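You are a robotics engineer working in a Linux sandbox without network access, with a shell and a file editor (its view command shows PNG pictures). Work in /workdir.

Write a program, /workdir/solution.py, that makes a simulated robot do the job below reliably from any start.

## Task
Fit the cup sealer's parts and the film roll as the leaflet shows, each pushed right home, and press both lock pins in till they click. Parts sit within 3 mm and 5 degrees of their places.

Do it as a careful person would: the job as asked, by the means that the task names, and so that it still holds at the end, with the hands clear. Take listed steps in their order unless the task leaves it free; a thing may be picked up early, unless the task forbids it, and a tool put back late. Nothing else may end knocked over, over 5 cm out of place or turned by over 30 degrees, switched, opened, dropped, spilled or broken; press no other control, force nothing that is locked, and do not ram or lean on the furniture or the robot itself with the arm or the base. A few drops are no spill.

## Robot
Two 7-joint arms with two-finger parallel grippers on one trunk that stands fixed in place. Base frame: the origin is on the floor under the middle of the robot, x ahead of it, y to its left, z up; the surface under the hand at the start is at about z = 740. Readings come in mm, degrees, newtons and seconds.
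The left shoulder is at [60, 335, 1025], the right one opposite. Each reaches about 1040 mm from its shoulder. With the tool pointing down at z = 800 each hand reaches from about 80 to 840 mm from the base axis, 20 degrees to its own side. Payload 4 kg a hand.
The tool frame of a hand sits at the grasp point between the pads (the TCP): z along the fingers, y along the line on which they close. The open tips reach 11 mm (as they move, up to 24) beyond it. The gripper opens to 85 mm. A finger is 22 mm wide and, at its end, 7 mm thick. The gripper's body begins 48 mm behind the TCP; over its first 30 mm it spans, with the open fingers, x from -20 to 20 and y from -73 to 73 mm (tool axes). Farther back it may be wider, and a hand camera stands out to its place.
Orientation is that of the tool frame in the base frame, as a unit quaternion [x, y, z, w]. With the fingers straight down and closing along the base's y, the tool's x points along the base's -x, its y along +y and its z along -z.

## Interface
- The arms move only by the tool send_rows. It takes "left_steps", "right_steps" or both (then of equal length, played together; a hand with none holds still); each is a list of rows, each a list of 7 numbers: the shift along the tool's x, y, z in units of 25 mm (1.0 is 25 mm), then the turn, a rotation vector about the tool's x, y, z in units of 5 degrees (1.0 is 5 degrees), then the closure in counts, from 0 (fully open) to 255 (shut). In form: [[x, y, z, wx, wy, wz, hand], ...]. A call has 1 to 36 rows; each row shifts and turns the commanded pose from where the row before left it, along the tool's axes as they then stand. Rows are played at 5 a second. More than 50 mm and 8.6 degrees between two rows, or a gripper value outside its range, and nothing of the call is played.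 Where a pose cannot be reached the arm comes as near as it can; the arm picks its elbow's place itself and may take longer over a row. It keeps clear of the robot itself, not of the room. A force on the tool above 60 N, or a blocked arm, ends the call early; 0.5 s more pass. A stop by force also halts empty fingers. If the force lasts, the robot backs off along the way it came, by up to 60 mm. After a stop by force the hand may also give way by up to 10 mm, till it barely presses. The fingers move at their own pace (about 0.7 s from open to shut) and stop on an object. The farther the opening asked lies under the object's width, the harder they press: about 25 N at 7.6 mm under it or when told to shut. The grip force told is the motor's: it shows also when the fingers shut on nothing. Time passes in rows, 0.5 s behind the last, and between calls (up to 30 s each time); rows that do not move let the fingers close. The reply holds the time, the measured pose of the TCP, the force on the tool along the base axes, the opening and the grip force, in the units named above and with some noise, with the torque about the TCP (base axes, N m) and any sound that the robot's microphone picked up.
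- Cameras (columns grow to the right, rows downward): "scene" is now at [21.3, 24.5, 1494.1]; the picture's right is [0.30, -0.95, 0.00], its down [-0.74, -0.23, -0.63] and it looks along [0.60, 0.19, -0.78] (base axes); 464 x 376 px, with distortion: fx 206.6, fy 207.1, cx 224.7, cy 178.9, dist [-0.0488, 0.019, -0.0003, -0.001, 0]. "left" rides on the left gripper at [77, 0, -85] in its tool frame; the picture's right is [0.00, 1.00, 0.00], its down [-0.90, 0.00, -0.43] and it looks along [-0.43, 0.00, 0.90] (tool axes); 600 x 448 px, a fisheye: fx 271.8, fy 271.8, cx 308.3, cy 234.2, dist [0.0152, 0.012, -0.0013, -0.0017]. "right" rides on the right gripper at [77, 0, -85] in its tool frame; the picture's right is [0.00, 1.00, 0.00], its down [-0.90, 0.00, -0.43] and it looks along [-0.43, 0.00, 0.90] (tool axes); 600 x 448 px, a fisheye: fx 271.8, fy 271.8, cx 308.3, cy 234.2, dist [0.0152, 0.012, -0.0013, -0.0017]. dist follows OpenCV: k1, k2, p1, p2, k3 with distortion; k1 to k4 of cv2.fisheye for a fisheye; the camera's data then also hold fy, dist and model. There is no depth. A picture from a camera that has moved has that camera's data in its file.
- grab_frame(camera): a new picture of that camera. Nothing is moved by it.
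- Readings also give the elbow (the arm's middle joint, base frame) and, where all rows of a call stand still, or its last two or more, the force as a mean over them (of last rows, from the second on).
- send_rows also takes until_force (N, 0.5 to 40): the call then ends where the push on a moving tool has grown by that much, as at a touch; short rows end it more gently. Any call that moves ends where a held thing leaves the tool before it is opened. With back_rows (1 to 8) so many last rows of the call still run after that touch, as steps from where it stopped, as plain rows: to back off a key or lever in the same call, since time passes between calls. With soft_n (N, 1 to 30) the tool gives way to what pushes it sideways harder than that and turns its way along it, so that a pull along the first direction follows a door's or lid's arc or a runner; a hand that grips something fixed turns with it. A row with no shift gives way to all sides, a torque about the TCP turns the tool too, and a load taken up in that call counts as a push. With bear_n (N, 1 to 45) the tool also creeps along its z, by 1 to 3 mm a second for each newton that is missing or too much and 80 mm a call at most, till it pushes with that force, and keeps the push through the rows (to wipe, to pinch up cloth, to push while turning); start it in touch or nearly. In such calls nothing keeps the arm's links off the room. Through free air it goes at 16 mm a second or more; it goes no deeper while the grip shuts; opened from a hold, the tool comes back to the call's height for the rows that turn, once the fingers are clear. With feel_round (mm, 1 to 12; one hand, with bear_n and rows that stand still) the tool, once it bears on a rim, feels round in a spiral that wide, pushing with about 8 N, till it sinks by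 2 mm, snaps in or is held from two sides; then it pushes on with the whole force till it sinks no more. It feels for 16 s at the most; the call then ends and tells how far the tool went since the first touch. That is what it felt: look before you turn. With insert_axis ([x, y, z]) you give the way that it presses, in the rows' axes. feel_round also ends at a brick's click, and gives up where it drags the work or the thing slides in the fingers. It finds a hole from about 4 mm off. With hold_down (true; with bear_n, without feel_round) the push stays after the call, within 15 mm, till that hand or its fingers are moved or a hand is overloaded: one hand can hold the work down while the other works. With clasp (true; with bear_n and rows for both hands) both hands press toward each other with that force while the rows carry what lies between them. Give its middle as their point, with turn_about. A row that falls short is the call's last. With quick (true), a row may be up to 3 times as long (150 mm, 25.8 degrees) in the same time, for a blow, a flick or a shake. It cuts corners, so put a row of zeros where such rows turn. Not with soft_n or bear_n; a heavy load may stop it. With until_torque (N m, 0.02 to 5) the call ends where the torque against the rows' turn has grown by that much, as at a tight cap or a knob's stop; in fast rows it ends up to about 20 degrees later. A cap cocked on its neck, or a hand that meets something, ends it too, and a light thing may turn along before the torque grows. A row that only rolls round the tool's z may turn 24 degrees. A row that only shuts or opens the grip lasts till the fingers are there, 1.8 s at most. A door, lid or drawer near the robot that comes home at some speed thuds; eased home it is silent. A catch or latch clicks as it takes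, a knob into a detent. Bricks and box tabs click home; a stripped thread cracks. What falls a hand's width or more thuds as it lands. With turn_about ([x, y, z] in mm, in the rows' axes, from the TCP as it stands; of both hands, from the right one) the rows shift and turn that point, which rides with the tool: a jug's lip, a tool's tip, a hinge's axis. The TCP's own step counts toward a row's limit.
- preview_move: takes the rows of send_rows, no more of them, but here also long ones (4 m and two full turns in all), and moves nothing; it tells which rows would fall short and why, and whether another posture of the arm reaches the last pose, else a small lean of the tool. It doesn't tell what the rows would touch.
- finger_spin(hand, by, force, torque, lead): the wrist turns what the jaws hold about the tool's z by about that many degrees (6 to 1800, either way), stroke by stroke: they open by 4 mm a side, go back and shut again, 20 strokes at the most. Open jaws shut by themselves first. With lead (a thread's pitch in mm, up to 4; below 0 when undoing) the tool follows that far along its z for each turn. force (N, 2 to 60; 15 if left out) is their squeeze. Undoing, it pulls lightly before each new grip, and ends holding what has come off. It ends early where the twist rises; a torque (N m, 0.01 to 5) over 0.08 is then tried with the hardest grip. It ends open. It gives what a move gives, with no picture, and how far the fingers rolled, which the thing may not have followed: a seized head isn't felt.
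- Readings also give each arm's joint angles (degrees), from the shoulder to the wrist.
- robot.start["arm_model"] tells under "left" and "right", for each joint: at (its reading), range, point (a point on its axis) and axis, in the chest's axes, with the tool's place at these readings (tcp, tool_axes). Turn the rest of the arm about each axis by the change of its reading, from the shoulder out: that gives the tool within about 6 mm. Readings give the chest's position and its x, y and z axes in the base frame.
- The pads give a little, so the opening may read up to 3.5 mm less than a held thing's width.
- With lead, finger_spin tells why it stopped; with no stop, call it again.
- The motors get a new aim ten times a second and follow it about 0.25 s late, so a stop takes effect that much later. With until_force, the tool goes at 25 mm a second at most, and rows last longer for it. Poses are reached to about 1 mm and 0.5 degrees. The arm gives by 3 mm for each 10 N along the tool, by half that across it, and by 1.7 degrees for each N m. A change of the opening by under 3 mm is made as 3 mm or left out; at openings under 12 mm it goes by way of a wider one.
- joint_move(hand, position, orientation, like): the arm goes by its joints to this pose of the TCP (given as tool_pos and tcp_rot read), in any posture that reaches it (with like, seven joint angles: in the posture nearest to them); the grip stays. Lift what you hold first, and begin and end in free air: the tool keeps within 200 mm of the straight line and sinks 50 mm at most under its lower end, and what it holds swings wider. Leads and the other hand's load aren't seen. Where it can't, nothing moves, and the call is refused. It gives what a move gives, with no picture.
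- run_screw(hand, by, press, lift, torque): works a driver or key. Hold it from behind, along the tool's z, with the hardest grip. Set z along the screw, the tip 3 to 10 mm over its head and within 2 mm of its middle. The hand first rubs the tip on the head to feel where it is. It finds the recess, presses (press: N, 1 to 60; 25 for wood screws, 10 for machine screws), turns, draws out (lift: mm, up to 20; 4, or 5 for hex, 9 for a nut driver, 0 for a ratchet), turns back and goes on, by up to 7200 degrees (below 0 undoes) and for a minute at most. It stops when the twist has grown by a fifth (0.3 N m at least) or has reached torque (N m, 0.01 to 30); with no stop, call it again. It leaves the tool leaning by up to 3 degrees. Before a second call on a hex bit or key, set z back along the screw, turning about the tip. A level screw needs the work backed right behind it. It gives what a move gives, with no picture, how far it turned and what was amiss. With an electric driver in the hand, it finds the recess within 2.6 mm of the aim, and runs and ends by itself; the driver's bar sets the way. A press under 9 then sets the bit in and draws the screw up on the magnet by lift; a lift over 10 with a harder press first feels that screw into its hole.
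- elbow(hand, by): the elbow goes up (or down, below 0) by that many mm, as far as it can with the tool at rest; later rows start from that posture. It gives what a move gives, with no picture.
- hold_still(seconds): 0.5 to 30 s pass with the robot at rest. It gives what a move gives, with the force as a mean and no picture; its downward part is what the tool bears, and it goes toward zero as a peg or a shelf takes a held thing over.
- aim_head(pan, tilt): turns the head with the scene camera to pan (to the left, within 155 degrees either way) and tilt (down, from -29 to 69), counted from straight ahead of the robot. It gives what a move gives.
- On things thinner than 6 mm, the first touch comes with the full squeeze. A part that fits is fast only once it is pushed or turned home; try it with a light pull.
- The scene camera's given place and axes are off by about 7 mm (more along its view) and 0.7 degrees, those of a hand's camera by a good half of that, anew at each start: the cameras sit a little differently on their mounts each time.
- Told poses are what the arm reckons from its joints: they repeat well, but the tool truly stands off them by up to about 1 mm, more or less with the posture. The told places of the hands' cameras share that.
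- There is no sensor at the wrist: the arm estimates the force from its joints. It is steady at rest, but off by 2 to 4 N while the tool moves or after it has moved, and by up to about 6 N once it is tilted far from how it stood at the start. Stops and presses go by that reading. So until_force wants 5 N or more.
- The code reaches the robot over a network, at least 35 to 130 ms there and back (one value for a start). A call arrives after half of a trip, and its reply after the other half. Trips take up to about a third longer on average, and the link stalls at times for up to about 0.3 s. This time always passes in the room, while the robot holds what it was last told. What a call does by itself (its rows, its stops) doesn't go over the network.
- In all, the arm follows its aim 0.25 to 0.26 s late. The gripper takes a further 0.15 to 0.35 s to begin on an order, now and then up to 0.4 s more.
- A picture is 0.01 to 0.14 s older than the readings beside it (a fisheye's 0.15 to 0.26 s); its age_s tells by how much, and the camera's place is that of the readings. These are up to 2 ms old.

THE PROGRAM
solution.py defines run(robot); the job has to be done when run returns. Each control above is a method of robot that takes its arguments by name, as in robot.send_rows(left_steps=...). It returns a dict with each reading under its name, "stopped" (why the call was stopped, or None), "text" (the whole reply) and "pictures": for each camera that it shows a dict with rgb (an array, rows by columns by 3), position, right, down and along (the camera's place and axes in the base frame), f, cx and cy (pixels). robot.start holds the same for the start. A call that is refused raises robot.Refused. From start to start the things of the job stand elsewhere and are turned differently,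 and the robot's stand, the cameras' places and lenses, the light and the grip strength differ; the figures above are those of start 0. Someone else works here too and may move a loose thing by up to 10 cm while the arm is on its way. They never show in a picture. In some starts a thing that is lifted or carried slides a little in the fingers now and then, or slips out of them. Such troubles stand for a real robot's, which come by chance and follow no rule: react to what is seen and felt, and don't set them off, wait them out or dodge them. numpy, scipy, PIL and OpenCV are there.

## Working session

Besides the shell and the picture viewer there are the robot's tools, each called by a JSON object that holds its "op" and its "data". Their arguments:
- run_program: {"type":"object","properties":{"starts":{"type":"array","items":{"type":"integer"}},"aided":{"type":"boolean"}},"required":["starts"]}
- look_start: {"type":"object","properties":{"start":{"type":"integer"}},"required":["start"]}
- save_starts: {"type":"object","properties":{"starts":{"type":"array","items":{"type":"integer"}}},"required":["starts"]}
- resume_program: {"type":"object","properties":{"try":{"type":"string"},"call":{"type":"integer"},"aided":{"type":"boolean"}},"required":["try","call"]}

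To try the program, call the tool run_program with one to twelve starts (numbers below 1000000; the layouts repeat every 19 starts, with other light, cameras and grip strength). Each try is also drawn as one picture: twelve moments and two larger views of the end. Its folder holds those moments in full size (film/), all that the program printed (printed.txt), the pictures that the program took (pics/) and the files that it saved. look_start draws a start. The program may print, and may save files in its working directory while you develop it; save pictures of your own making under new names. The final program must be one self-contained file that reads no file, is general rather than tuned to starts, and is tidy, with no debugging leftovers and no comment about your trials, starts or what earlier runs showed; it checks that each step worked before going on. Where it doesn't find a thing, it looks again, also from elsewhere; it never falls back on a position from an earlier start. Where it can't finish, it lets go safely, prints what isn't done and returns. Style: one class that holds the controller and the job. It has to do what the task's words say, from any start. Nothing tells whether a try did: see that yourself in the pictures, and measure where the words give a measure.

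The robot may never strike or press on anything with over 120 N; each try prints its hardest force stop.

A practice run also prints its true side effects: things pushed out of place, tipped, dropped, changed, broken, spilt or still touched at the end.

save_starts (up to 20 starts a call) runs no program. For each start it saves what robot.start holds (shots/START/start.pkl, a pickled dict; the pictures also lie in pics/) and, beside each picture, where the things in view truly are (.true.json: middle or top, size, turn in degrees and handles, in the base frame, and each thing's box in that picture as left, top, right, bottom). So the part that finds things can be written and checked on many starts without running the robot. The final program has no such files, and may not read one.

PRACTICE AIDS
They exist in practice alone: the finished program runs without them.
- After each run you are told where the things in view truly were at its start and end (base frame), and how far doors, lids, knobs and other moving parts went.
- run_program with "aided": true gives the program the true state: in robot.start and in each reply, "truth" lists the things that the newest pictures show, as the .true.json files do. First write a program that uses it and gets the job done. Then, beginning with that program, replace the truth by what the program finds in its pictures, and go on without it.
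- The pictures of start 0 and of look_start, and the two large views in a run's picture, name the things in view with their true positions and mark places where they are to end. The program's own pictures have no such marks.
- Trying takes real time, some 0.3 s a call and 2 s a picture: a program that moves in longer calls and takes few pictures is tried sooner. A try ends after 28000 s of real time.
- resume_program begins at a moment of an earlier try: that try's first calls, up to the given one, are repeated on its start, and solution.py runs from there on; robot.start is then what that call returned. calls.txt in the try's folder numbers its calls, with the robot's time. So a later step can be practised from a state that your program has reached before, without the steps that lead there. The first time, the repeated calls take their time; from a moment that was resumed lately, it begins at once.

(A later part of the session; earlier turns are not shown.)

```bash
cd /workdir; ls dev; wc -l dev/p*.py
```

```text
S1.pkl
arm_left.pkl
ba.py
ba1.pkl
base.py
d1.py
d2.py
d_common.py
diag.py
diag2.py
dv.py
e1.py
e2.py
e3.py
e4.py
ed.py
fake.py
feas.py
held1.py
held_data.py
hv.py
kin0.py
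lg.sh
log.txt
m1.py
m2.py
m3.py
m4.py
m5.py
mk.sh
mont.py
off.py
p1_geom.py
p2_vis.py
p3_models.py
p4_job.py
p4_old.py
p5_find.py
p6_fit.py
p6_old.py
rect.py
t_det.py
tr.py
tri.py
   291 dev/p1_geom.py
   306 dev/p2_vis.py
   172 dev/p3_models.py
   275 dev/p4_job.py
   457 dev/p4_old.py
   139 dev/p5_find.py
   338 dev/p6_fit.py
   285 dev/p6_old.py
  2263 total
```

```bash
cd /workdir/dev; cat p1_geom.py; cat p2_vis.py
```

```text
"""Assembles the cup sealer as its leaflet shows: pan, ring, rollers, reel, spool and lock pins."""
from collections import namedtuple
from types import SimpleNamespace

import cv2
import numpy as np
from scipy import ndimage
from scipy.spatial.transform import Rotation

X, Y, Z = np.eye(3)
HANDS = ("left", "right")
TABLE_Z, TRAY_FLOOR = 740.0, 6.0


# ---------------------------------------------------------------- poses (4 x 4, mm and degrees)

def unit(v):
    v = np.asarray(v, float)
    return v / np.maximum(np.sqrt((v * v).sum(-1, keepdims=True)), 1e-12)


def cross(a, b):
    """As numpy's, but quicker for few vectors."""
    a, b = np.asarray(a), np.asarray(b)
    return a.take((1, 2, 0), -1) * b.take((2, 0, 1), -1) - a.take((2, 0, 1), -1) * b.take((1, 2, 0), -1)


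def pose(at=(0, 0, 0), axes=None):
    T = np.eye(4)
    T[:3, 3] = at
    if axes is not None:
        T[:3, :3] = axes
    return T


def shift(x=0.0, y=0.0, z=0.0):
    return pose((x, y, z))


def turn(axis, degrees):
    return pose(axes=Rotation.from_rotvec(np.radians(degrees) * np.asarray(axis, float)).as_matrix())


def aimed(at, z, x):
    """The pose at a point with its z along z and its x as near to x as can be."""
    z = unit(z)
    x = unit(x - z * np.dot(x, z))
    return pose(at, np.column_stack([x, cross(z, x), z]))


def twist(v):
    """The pose of a shift v[:3] and a rotation vector v[3:]."""
    return pose(v[:3], Rotation.from_rotvec(v[3:6], degrees=True).as_matrix())


def untwist(T):
    return np.r_[T[:3, 3], Rotation.from_matrix(T[:3, :3]).as_rotvec(degrees=True)]


def inverse(T):
    return pose(-T[:3, 3] @ T[:3, :3], T[:3, :3].T)


def carry(T, points):
    return np.asarray(points, float) @ T[:3, :3].T + T[:3, 3]


def angle(a, b):
    return np.degrees(np.arccos(np.clip(np.dot(unit(a), unit(b)), -1, 1)))


def heading(degrees, rise=0.0):
    a, e = np.radians([degrees, rise])
    return np.array([np.cos(a) * np.cos(e), np.sin(a) * np.cos(e), np.sin(e)])


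def line(A, B, step, turn_step=8.0):
    """Evenly spaced poses from A (left out) to B."""
    v = untwist(inverse(A) @ B)
    n = int(np.ceil(max(np.linalg.norm(v[:3]) / step, np.linalg.norm(v[3:]) / turn_step, 1)))
    return [A @ twist(v * i / n) for i in range(1, n + 1)]


# ---------------------------------------------------------------- solids

# A box (axis None) or a tube along an axis. Its tint is the mix of colours by which its outline is sought,
# blunt the radius of a box's edges, and creases tells whether the rims of a tube's ends show against itself.
Solid = namedtuple("Solid", "middle half axis bore tint blunt creases")
RED, BLUE, YELLOW, ORANGE = (1, -0.5, -0.5), (-0.8, -0.2, 1), (0.5, 0.5, -1), (1, 0, -1)
DARK, PALE, ANY = (-0.33, -0.33, -0.33), (-0.6, 0.6, 0.6), (0, 0, 0)


def box(x, y, z, tint=None, blunt=0.0):
    ends = np.array([x, y, z], float)
    return Solid(ends.mean(1), np.abs(ends[:, 1] - ends[:, 0]) / 2, None, 0.0, tint, blunt, False)


def tube(radius, span, bore=0.0, tint=None, axis=2, at=(0, 0, 0), creases=False):
    middle, half = np.array(at, float), np.full(3, float(radius))
    middle[axis], half[axis] = np.mean(span), abs(span[1] - span[0]) / 2
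    return Solid(middle, half, axis, bore, tint, 0.0, creases)


def depth_outside(solid, points):
    """Signed distance of points from a solid."""
    d = np.abs(points - solid.middle)
    if solid.axis is None:
        d = d - solid.half
    else:
        a, b, c = solid.axis, (solid.axis + 1) % 3, (solid.axis + 2) % 3
        r = np.hypot(d[:, b], d[:, c])
        across = np.maximum(r - solid.half[b], solid.bore - r) if solid.bore else r - solid.half[b]
        d = np.column_stack([across, d[:, a] - solid.half[a]])
    return np.linalg.norm(np.maximum(d, 0), axis=1) + np.minimum(d.max(1), 0)


def clearance(balls, bodies, cap=40.0):
    """For sets of balls (n, m, 4), each set's least distance from the bodies [(solids, pose)], up to cap."""
    flat = balls.reshape(-1, 4)
    gap = np.full(len(flat), cap)
    reach = flat[:, 3:] + cap
    for solids, T in bodies:
        local = (flat[:, :3] - T[:3, 3]) @ T[:3, :3]
        low = np.min([s.middle - s.half for s in solids], 0)
        high = np.max([s.middle + s.half for s in solids], 0)
        near = np.flatnonzero((np.abs(local - (low + high) / 2) < (high - low) / 2 + reach).all(1))
        local, radius, least = local[near], flat[near, 3], gap[near]
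        for solid in solids if len(near) else ():
            least = np.minimum(least, depth_outside(solid, local) - radius)
        gap[near] = least
    return gap.reshape(balls.shape[:2]).min(1)


def chain(a, b, radius, spacing=None):
    """A row of balls from a to b."""
    a, b = np.asarray(a, float), np.asarray(b, float)
    n = int(np.ceil(np.linalg.norm(b - a) / (spacing or 1.2 * radius))) + 1
    return np.column_stack([np.linspace(a, b, n), np.full(n, radius)])


def balls_of(solids):
    """Balls that stand for the outlines of solids."""
    out = []
    for s in solids:
        if s.axis is None:
            for a in range(3):
                for i, j in ((1, 1), (1, -1), (-1, 1), (-1, -1)):
                    corner = np.roll([1, i, j], a) * s.half
                    out.append(chain(s.middle + corner, s.middle + corner * np.roll([-1, 1, 1], a), 0.5, 20))
        elif s.half[:2].min() < 25 and s.half[2] > s.half[0]:
            end = Z * (s.half[2] - s.half[0] * 0.7)
            out.append(chain(s.middle - end, s.middle + end, s.half[0]))
        else:
            around = np.linspace(0, 360, int(s.half[0] / 3) + 6, endpoint=False)
            for spoke in (heading(a) * s.half[0] for a in around):
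                out.append(chain(s.middle + spoke - Z * s.half[2], s.middle + spoke + Z * s.half[2], 0.5, 25))
    return np.vstack(out)


def carry_balls(T, balls):
    """Balls (m, 4) at each of the poses T (n, 4, 4)."""
    at = balls[:, :3] @ T[:, :3, :3].transpose(0, 2, 1) + T[:, None, :3, 3]
    return np.concatenate([at, np.broadcast_to(balls[:, 3:], at.shape[:2] + (1,))], 2)


# ---------------------------------------------------------------- the hand

CAMERA_MOUNT = aimed((77, 0, -85), (-0.4305, 0, 0.9026), Y)


def finger_tip(opening):
    """How far the tips reach beyond the TCP."""
    return np.sqrt(57.5 ** 2 - (opening / 2 - 5.7) ** 2) - 33.0


def finger_balls(opening):
    """Both fingers with their links, in the tool frame."""
    w, tip = opening / 2, finger_tip(opening)
    swing = 0.8 * (1 - opening / 85.4)
    knuckle = (30.6 + 32.1 * np.cos(swing - 0.19), -83.5 + 32.1 * np.sin(swing - 0.19))
    half = [chain((x, w + 3.3, tip - 3.3), (x, w + 3.3, tip - 36), 3.4, 7) for x in (-7.8, 0, 7.8)]
    for side in (-1, 1):
        half += [chain((side * 4, w + 9, tip - 12), (side * 4, w + 9, tip - 38), 4.6, 9),
                 chain((side * 7, w + 9, tip - 44), (side * 7, w + 17, tip - 47), 6.5, 9),
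                 chain((side * 12.5, w + 4, tip - 47), (side * 12.5, 13.2, -77.5), 7, 12),
                 chain((side * 10, w + 25.5, tip - 52), (side * 10, *knuckle), 7.5, 12)]
    half = np.vstack(half + [chain((0, *knuckle), (0, 36, -85), 10, 14)])
    return np.vstack([half, half * (1, -1, 1, 1)])


PALM_BALLS = np.vstack([chain((0, -12, -66), (0, 12, -66), 17, 12), chain((0, -20, -85), (0, 20, -85), 22, 20)])
WRIST_BALLS = np.vstack([chain((0, 0, -122), (0, 0, -160), 41, 20), chain((45, 0, -118), (82, 0, -99), 19),
                         chain((58, -32, -156), (58, 32, -156), 20)]
                        + [chain((-41, y, -93), (-41, y, -110), 14) for y in (-10, 10)])
BODY_BALLS = np.vstack([PALM_BALLS, WRIST_BALLS])


def hand_balls(opening):
    return np.vstack([finger_balls(opening), BODY_BALLS])


# ---------------------------------------------------------------- the arms

Arm = namedtuple("Arm", "points axes tool limits")  # joints' points and axes and the tool, all at zero readings


def joint_frames(arm, q):
    """For postures q (n, 7): the joints' points and axes (n, 7, 3) and the tool's poses."""
    q = np.radians(np.atleast_2d(q))
    R, t = np.broadcast_to(np.eye(3), (len(q), 3, 3)), np.zeros((len(q), 3))
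    points, axes = [], []
    for i, (point, axis) in enumerate(zip(arm.points, arm.axes)):
        points.append(R @ point + t)
        axes.append(R @ axis)
        K = cross(np.eye(3), axis)
        R = R @ (np.eye(3) + np.sin(q[:, i, None, None]) * K + (1 - np.cos(q[:, i, None, None])) * (K @ K))
        t = points[-1] - R @ point
    T = np.zeros((len(q), 4, 4))
    T[:, :3, :3], T[:, :3, 3], T[:, 3, 3] = R, t, 1
    return np.stack(points, 1), np.stack(axes, 1), T @ arm.tool


def arm_from(model, chest):
    read = Arm(carry(chest, model["point"]), unit(model["axis"]) @ chest[:3, :3].T,
               chest @ pose(model["tcp"], Rotation.from_matrix(np.transpose(model["tool_axes"])).as_matrix()),
               np.array(model["range"], float))
    points, axes, tool = joint_frames(read, -np.array(model["at"]))
    return Arm(points[0], axes[0], tool[0], read.limits)


def follow(arm, q, goals, rounds=2):
    """Brings postures to poses by the least joint motion, as the robot does; also gives what is left over."""
    for i in range(rounds + 1):
        points, axes, T = joint_frames(arm, q)
        swing = cross(T[:, :3, :3].swapaxes(-1, -2), goals[..., :3, :3].swapaxes(-1, -2)).sum(-2) / 2
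        miss = np.concatenate([goals[..., :3, 3] - T[:, :3, 3], 300 * swing], 1)
        if i == rounds:
            return q, np.linalg.norm(miss, axis=1)
        J = np.concatenate([cross(axes, T[:, None, :3, 3] - points), 300 * axes], 2)
        step = J @ np.linalg.solve(J.transpose(0, 2, 1) @ J + 40 * np.eye(6), miss[..., None])
        q = q + np.degrees(step[..., 0])


def postures(arm, goals, swivels=np.arange(-100, 101, 20)):
    """Many postures for each of the poses: the index of each one's pose, and its joint angles."""
    def about(axis, t):
        return Rotation.from_rotvec(t[:, None] * axis).as_matrix()

    upper, fore = (np.linalg.norm(arm.points[i + 2] - arm.points[i]) for i in (1, 3))
    index = np.repeat(np.arange(len(goals)), len(swivels))
    G, swivel = np.asarray(goals)[index], np.radians(np.tile(swivels, len(goals)))[:, None]
    wrist = G[:, :3, 3] - G[:, :3, 2] * np.linalg.norm(arm.tool[:3, 3] - arm.points[5]) - arm.points[1]
    span = np.clip(np.linalg.norm(wrist, axis=1, keepdims=True), upper - fore + 1, upper + fore - 1)
    n = unit(wrist)
    up = unit(Z - n * n[:, 2:])
    along = (span ** 2 + upper ** 2 - fore ** 2) / (2 * span)
    elbow = n * along + np.sqrt(upper ** 2 - along ** 2) * (np.cos(swivel) * up + np.sin(swivel) * cross(n, up))
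    t = [np.arctan2(elbow[:, 1], elbow[:, 0]), np.arccos(elbow[:, 2] / upper)]
    R = about(Z, t[0]) @ about(Y, t[1])
    f = np.einsum("nij,ni->nj", R, unit(n * span - elbow))
    t += [np.arctan2(f[:, 1], f[:, 0]), np.arccos(np.clip(f[:, 2], -1, 1))]
    M = (R @ about(Z, t[2]) @ about(Y, t[3])).transpose(0, 2, 1) @ G[:, :3, :3] @ arm.tool[:3, :3].T
    t += [np.arctan2(M[:, 1, 2], M[:, 0, 2]), np.arccos(np.clip(M[:, 2, 2], -1, 1)), np.arctan2(M[:, 2, 1], -M[:, 2, 0])]
    q = np.degrees(np.column_stack(t)) * np.sign(arm.axes @ (Y + Z))
    for first in (0, 4):
        twin = q.copy()
        twin[:, first:first + 3] = q[:, first:first + 3] * (1, -1, 1) + (180, 0, 180)
        q, index = np.vstack([q, twin]), np.r_[index, index]
    q = (q + 180) % 360 - 180
    keep = (slack(arm, q) > -5) & (np.abs(q[:, 0]) < 125)
    q, left_over = follow(arm, q[keep], np.asarray(goals)[index[keep]], 4)
    good = (left_over < 1) & (slack(arm, q) > 0)
    return index[keep][good], q[good]


JOINT_RESERVE = np.array([25, 15, 25, 4, 25, 6, 25])


def slack(arm, q):
    """Degrees that postures have left before a joint comes too near its limit."""
    return (np.minimum(q - arm.limits[:, 0], arm.limits[:, 1] - q) - JOINT_RESERVE).min(-1)


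def link_balls(points):
    """The upper arm, forearm and wrist of postures, from their joints' points."""
    out = []
    for a, b, shares, radius in ((1, 3, np.linspace(0.3, 1, 8), 54), (3, 5, np.linspace(0.14, 1, 8), 49),
                                 (5, 6, np.linspace(0.25, 0.9, 4), 45)):
        at = points[:, a, None] + shares[:, None] * (points[:, b] - points[:, a])[:, None]
        out.append(np.concatenate([at, np.full(at.shape[:2] + (1,), radius)], 2))
    return np.concatenate(out, 1)


# ---------------------------------------------------------------- cameras and outline fitting

# A picture with the camera's told pose and its lens; balls stand for the parts of the robot that may block it.
View = namedtuple("View", "camera rgb pose focal middle dist fisheye balls")


def view_of(camera, picture, balls, tcp=None):
    """A hand's camera is placed from that hand's TCP, so that both share the arm's errors."""
    axes = Rotation.from_matrix(np.column_stack([picture[k] for k in ("right", "down", "along")])).as_matrix()
    at = picture["position"] if tcp is None else tcp - axes @ inverse(CAMERA_MOUNT)[:3, 3]
    rgb = np.asarray(picture["rgb"], np.float32)
    grey = rgb.mean(2)
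    neutral = rgb[(grey > np.percentile(grey, 40)) & (np.ptp(rgb, axis=2) < 0.35 * grey + 1)]
    cast = np.median(neutral / (neutral.mean(1, keepdims=True) + 1e-3), 0) if len(neutral) > 100 else 1
    return View(camera, (rgb / cast).astype(np.float32), pose(at, axes),
                np.array([picture["f"], picture.get("fy", picture["f"])]), np.array([picture["cx"], picture["cy"]]),
                np.array(picture["dist"], float), picture["model"] == "fisheye", balls)


def bend(view, t):
    """The lens's radial stretch at an angle (fisheye) or a tangent t from its axis."""
    k = view.dist if view.fisheye else (view.dist[0], view.dist[1], view.dist[4], 0)
    t = t * t
    return 1 + t * (k[0] + t * (k[1] + t * (k[2] + t * k[3])))


def project(view, points):
    """Pixels of points in the camera's frame."""
    r = np.hypot(points[..., 0], points[..., 1]) + 1e-9
    t = np.minimum(np.arctan2(r, points[..., 2]), 1.4)
    t = t if view.fisheye else np.tan(t)
    return points[..., :2] * (t * bend(view, t) / r)[..., None] * view.focal + view.middle


def rays(view, pixels):
    """Directions of pixels in the camera's frame."""
    flat = (np.asarray(pixels, float) - view.middle) / view.focal
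    t = r = np.linalg.norm(flat, axis=-1, keepdims=True) + 1e-9
    for _ in range(8):
        t = r / bend(view, t)
    t = t if view.fisheye else np.arctan(t)
    return np.concatenate([flat / r * np.sin(t), np.cos(t)], -1)


def in_picture(view, pixels, border=4):
    size = np.array(view.rgb.shape[1::-1])
    inside = ((pixels > border) & (pixels < size - 1 - border)).all(-1)
    if view.fisheye:
        inside &= np.linalg.norm((pixels - view.middle) / view.focal, axis=-1) < 1.08 - border / view.focal[0]
    return inside


def sample(image, pixels):
    flat = np.resize(pixels.astype(np.float32), (pixels.size // 2000 + 1, 1000, 2))
    got = cv2.remap(image, flat, None, cv2.INTER_LINEAR, borderMode=cv2.BORDER_REPLICATE)
    return got.reshape((-1,) + image.shape[2:])[:pixels.size // 2].reshape(pixels.shape[:-1] + image.shape[2:])


def blocked(solids, eye, points):
    """Which points the solids hide from the eye."""
    way = points - eye
    way = np.where(np.abs(way) < 1e-9, 1e-9, way)
    hit = np.zeros(len(points), bool)
    for s in solids:
        start, half = eye - s.middle, s.half - 0.3 * s.blunt
        t0, t1 = (-half - start) / way, (half - start) / way
        enter, leave = np.maximum(np.minimum(t0, t1).max(1), 0), np.minimum(np.maximum(t0, t1).min(1), 1)
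        i = np.flatnonzero(enter < leave)
        if s.axis is None or not len(i):
            hit[i] = True
            continue
        flat = [(s.axis + 1) % 3, (s.axis + 2) % 3]
        o, d = start[flat], way[i][:, flat]
        dd = (d * d).sum(1)
        nearest = -(d @ o) / dd
        off = o @ o - nearest ** 2 * dd
        outer, inner = (np.sqrt(np.maximum(r * r - off, 0) / dd) for r in (s.half[flat[0]], s.bore))
        enter, leave = np.maximum(enter[i], nearest - outer), np.minimum(leave[i], nearest + outer)
        hit[i] |= (enter < leave) & ((enter < nearest - inner) | (leave > nearest + inner))
    return hit


def behind_balls(balls, eye, points):
    way = points - eye
    length = np.linalg.norm(way, axis=1, keepdims=True)
    to = balls[:, :3] - eye
    along = np.clip(way / length @ to.T, 0, length)
    return ((to * to).sum(1) - 2 * along * (way / length @ to.T) + along ** 2 < balls[:, 3] ** 2).any(1)


def solid_outline(s, eye, spacing):
    """Stretches of a solid's outline as the eye sees it: points, tangents, outward ways, and if it is a crease."""
    def spread(half):
        n = int(2 * half / spacing)
        return ((np.arange(n) + 0.5) / max(n, 1) * 2 - 1)[:, None] * half

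    axes, to_eye = np.eye(3), eye - s.middle
    if s.axis is None:
        facing = np.sign(to_eye) * (np.abs(to_eye) > s.half - s.blunt)
        for a, i, j in ((a, i, j) for a in range(3) for i in (-1, 1) for j in (-1, 1)):
            b, c = (a + 1) % 3, (a + 2) % 3
            if (facing[b] == i) != (facing[c] == j):
                corner = (axes[b] * i + axes[c] * j) * (s.half - s.blunt)
                out = unit(cross(axes[a], to_eye - corner))
                out = out * np.sign(out @ (axes[b] * i + axes[c] * j))
                yield corner + out * s.blunt + spread(s.half[a] - s.blunt - 1) * axes[a], axes[a], out, False
        return
    axis, radius = axes[s.axis], s.half[(s.axis + 1) % 3]
    across = to_eye - axis * to_eye[s.axis] + 1e-6 * axes[(s.axis + 1) % 3]
    u, v = unit(across), cross(axis, unit(across))
    for r, side in ((radius, 1), (s.bore, -1))[:1 + (s.bore > 0)]:
        around = spread(np.pi * r) / r
        spoke = np.cos(around) * u + np.sin(around) * v
        for end in (-1, 1):
            at = spoke * r + axis * end * s.half[s.axis]
            wall, cap = side * ((to_eye - at) * spoke).sum(1) > 0, end * to_eye[s.axis] > s.half[s.axis]
            out = unit(cross(cross(axis, spoke), to_eye - at))
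            out = out * np.sign((out * (side * spoke + end * axis)).sum(1, keepdims=True))
            for keep, crease in ((wall != cap, side < 0), (wall & cap & s.creases, True)):
                if s.creases or not crease or s.tint == PALE:
                    yield at[keep], cross(axis, spoke[keep]), out[keep], crease and s.tint != PALE
    share = radius / np.linalg.norm(across)
    for side in (-1, 1) if share < 1 else ():
        out = share * u + side * np.sqrt(1 - share ** 2) * v
        yield out * radius + spread(s.half[s.axis]) * axis, axis, out, False


def outline(view, eye_pose, solids, T, others=(), spacing=5.0):
    """The visible outline of a body at the pose T, about every so many pixels.

    Gives the points in the body's frame, their pixels, their outward ways in the picture, tints and solids."""
    into_eye = inverse(eye_pose) @ T
    eye = inverse(into_eye)[:3, 3]
    parts = []
    for i, s in enumerate(solids):
        step = max(spacing * np.linalg.norm(eye - s.middle) / view.focal[0], 1.0)
        for at, tangent, out, crease in solid_outline(s, eye, step) if s.tint else ():
            parts.append(np.hstack([np.broadcast_to(c, (len(at), np.shape(c)[-1]))
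                                    for c in (at + s.middle, tangent, out, ANY if crease else s.tint, [i])]))
    rows = np.vstack(parts + [np.zeros((0, 13))])
    rows = rows[in_picture(view, project(view, carry(into_eye, rows[:, :3])))]
    rows = rows[~blocked(solids, eye, rows[:, :3] + 0.6 * rows[:, 6:9] + 0.6 * unit(eye - rows[:, :3]))]
    for other, place in others:
        local = inverse(place) @ T
        near = rows[:, :3] + 4 * unit(eye - rows[:, :3])
        rows = rows[~blocked(other, carry(local, eye), carry(local, near))]
    rows = rows[~behind_balls(view.balls, view.pose[:3, 3], carry(view.pose @ into_eye, rows[:, :3]))]
    pixels, along, out = (project(view, carry(into_eye, rows[:, :3] + 0.2 * d)) for d in (0, rows[:, 3:6], rows[:, 6:9]))
    normal = unit((along - pixels)[:, ::-1] * (1, -1))
    normal *= np.sign((normal * (out - pixels)).sum(1, keepdims=True))
    return rows[:, :3], pixels, normal, rows[:, 9:12], rows[:, 12].astype(int)


def edge_offsets(view, pixels, normal, tint, reach):
    """How far along its normal the edge of each outline point lies in the picture, and how clear it is."""
    if not len(pixels):
        return np.zeros(0), np.zeros(0)
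    steps = np.arange(-np.ceil(reach) - 2, np.ceil(reach) + 2.1, 0.5)
    spots = pixels[:, None] + steps[:, None] * normal[:, None]
    profile = np.mean([sample(view.rgb, spots + side * normal[:, None, ::-1] * (1, -1)) for side in (-1.5, 0, 1.5)], 0)
    profile = (profile / 255) ** 1.8  # lenses blur the light itself, so edges are placed in linear light
    slope = -2 * ndimage.gaussian_filter1d(profile, 1.6, axis=1, order=1, mode="nearest")
    score = np.where(tint.any(1)[:, None], (slope * tint[:, None]).sum(2), np.linalg.norm(slope, axis=2) * 0.6)
    light = ndimage.uniform_filter1d(profile.mean(2), 9, axis=1, mode="nearest") + 0.03
    before, at, after = score[:, :-2], score[:, 1:-1], score[:, 2:]
    clear = at / light[:, 1:-1]
    peaks = (at >= before) & (at > after) & (np.abs(steps[1:-1]) <= reach)
    worth = np.where(peaks, np.sqrt(np.maximum(clear, 0)) * np.exp(-0.7 * (steps[1:-1] / reach) ** 2), 0)
    row, best = np.arange(len(pixels)), worth.argmax(1)
    before, at, after = before[row, best], at[row, best], after[row, best]
    offset = steps[1:-1][best] + 0.25 * (before - after) / np.minimum(before - 2 * at + after, -1e-9)
    return offset, np.where(worth[row, best] > 0, np.clip((clear[row, best] - 0.022) / 0.045, 0, 1), 0)


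# One body in one picture: place(x) gives the poses of the camera and of the body for the unknowns x.
Sight = namedtuple("Sight", "view solids place others")
Fit = namedtuple("Fit", "x hits points")


def fit_outlines(sights, sigma, reaches=(10, 6, 3, 2), start=None):
    """Finds the unknowns, expected within sigma of zero, that lay the outlines on the pictures' edges.

    Also tells for each sight how many outline points then lie on edges, and how many there are."""
    sigma = np.asarray(sigma, float)
    x = np.zeros(len(sigma)) if start is None else np.array(start, float)
    for reach in reaches:
        found = []
        for s in sights:
            points, pixels, normal, tint, _ = outline(s.view, s.place(x)[0], s.solids, s.place(x)[1], s.others)
            offset, clear = edge_offsets(s.view, pixels, normal, tint, reach)
            found.append((points, pixels + offset[:, None] * normal, normal, clear))

        def misses(v):
            return np.concatenate([((project(s.view, carry(inverse(eye) @ T, points)) - goal) * normal).sum(1)
                                   for s, (points, goal, normal, _) in zip(sights, found) for eye, T in [s.place(v)]])

        miss, clear = misses(x), np.concatenate([f[3] for f in found])
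        J = np.column_stack([(misses(x + d) - miss) / 0.01 for d in 0.01 * np.eye(len(x))])
        step = np.zeros(len(x))
        for scale in np.geomspace(reach / 2, max(reach / 8, 0.4), 8):
            weight = clear / (1 + ((miss + J @ step) / scale) ** 2) ** 2 / max(scale, 1.0) ** 2
            normal_matrix = J.T @ (J * weight[:, None]) + np.diag(sigma ** -2)
            step = -np.linalg.solve(normal_matrix, J.T @ (weight * miss) + x / sigma ** 2)
        x = x + step
    good = np.split((np.abs(miss + J @ step) < 1.0) & (clear > 0.3), np.cumsum([len(f[0]) for f in found])[:-1])
    return Fit(x, np.array([g.sum() for g in good]), np.array([len(g) for g in good]))


def agreement(fit, sights=slice(None)):
    """The share of the outline that lies on edges; a short outline counts for less."""
    return fit.hits[sights].sum() / (fit.points[sights].sum() + 4)


# ---------------------------------------------------------------- searching the table

HUES = {RED: (0, 14), ORANGE: (22, 12), YELLOW: (48, 13), BLUE: (225, 25)}


def colour_mask(view, tint):
    """Where the picture shows a tint, or nearly."""
    hue, saturation, value = cv2.split(cv2.cvtColor(cv2.GaussianBlur(view.rgb, (0, 0), 0.7), cv2.COLOR_RGB2HSV))
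    if tint == DARK:
        mask = value < 0.55 * np.percentile(value, 85)
    else:
        mask = (np.abs((hue - HUES[tint][0] + 180) % 360 - 180) < HUES[tint][1]) & (saturation > 0.3) & (value > 25)
    return cv2.dilate(mask.astype(np.float32), np.ones((5, 5)))


def edge_field(view, tint, blur):
    """The ways out of a tint across the picture's edges, as pairs of numbers; for ANY with their angles doubled."""
    smooth = cv2.GaussianBlur(view.rgb, (0, 0), 0.8)
    down, right = np.gradient(smooth, axis=(0, 1))
    slope = (right + 1j * down) / (cv2.blur(smooth.mean(2), (7, 7)) + 25)[..., None]
    way = -slope @ np.array(tint) if any(tint) else (slope ** 2).mean(2)
    size = np.abs(way) if any(tint) else np.sqrt(np.abs(way))
    way = way / (np.abs(way) + 1e-12) * np.clip((size - 0.008) / 0.025, 0, 1)
    return cv2.GaussianBlur(np.dstack([way.real, way.imag]).astype(np.float32), (0, 0), blur)


def scan(views, eyes, solids, badge, attitudes, places, step):
    """Tries a body in each attitude at the places (n, 3), a grid of that step; gives its likely poses, best first.

    With a badge, a tint and a point of the body, only places are tried where that point shows the tint."""
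    into_eyes, needed = [inverse(eye) for eye in eyes], min(2, len(views))
    if badge:
        tint, mark = badge
        attitudes = [pose(-carry(T, mark) * (1, 1, 0)) @ T for T in attitudes]
        shown = np.zeros(len(places))
        for view, into_eye in zip(views, into_eyes):
            marks = places + carry(attitudes[0], mark)
            pixels = project(view, carry(into_eye, marks))
            i = np.flatnonzero((sample(colour_mask(view, tint), pixels) > 0.5) & in_picture(view, pixels))
            shown[i] += ~behind_balls(view.balls, view.pose[:3, 3], marks[i])
        places = places[shown >= (needed if tint == DARK else 1)]
    fields = [{tint: edge_field(view, tint, max(0.5 * step * view.focal[0] / (eye[2, 3] - TABLE_Z), 0.8))
               for tint in {s.tint for s in solids if s.tint} | {ANY}} for view, eye in zip(views, eyes)]
    cells, member = np.unique(np.round(places[:, :2] / (80 if len(attitudes) == 1 else 240)), axis=0, return_inverse=True)
    found = []
    for near, attitude in ((places[member.ravel() == i], T) for i in range(len(cells)) for T in attitudes):
        total, seen = np.zeros(len(near)), 0
        for view, eye, into_eye, field in zip(views, eyes, into_eyes, fields):
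            points, _, normal, tints, _ = outline(view._replace(balls=view.balls[:0]), eye, solids,
                                                  pose(near.mean(0)) @ attitude, (), 3.0)
            if len(points) < 8:
                continue
            few, seen = np.linspace(0, len(points) - 1, min(len(points), 60)).astype(int), seen + 1
            pixels = project(view, carry(into_eye, near[:, None] + carry(attitude, points[few])))
            for tint, image in field.items():
                own = (tints[few] == tint).all(1)
                way = (normal[few][own] @ (1, 1j)) ** (1 if any(tint) else 2)
                total += (sample(image, pixels[:, own]) * np.column_stack([way.real, way.imag])).sum((1, 2)) / len(few)
        found += [(total[i] / max(seen, needed), pose(near[i]) @ attitude) for i in np.argsort(-total)[:4]]
    return [T for _, T in sorted(found, key=lambda entry: -entry[0])]


def distinct(poses, count, distance, degrees):
    """The first poses that differ from those before them by a distance or a turn."""
    kept = []
    for T in poses:
        steps = [untwist(inverse(K) @ T) for K in kept]
        if all(np.linalg.norm(v[:3]) > distance or np.linalg.norm(v[3:]) > degrees for v in steps):
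            kept.append(T)
        if len(kept) == count:
            break
    return kept


def grid(x, y, z, step):
    return np.array([(a, b, z) for a in np.arange(*x, step) for b in np.arange(*y, step)])


def rib_turn(views, eyes, T):
    """By how many degrees the inner disc's ribs, whose tops are lighter than the gaps, are turned from T."""
    angles = np.arange(-30, 30)
    spots = np.array([[heading(a + rib) * r + 75 * Z for rib in range(0, 360, 60) for r in (19, 22, 25, 28)] for a in angles])
    spots, light = carry(T, spots), np.zeros(len(angles))
    for view, eye in zip(views, eyes):
        pixels = project(view, carry(inverse(eye), spots))
        seen = in_picture(view, pixels) & ~behind_balls(view.balls, view.pose[:3, 3], spots.reshape(-1, 3)).reshape(60, -1)
        grey = np.log(sample(view.rgb.mean(2), pixels) + 8)[:, seen.all(0)]
        if grey.size:
            grey = np.clip(grey - np.median(grey), -0.5, 0.3)
            light += grey.sum(1) * ((eye[:3, 3] - T[:3, 3]) @ T[:3, 2] > 100) / np.linalg.norm(eye[:3, 3] - T[:3, 3])
    return angles[ndimage.gaussian_filter1d(light, 3, mode="wrap").argmax()]
```

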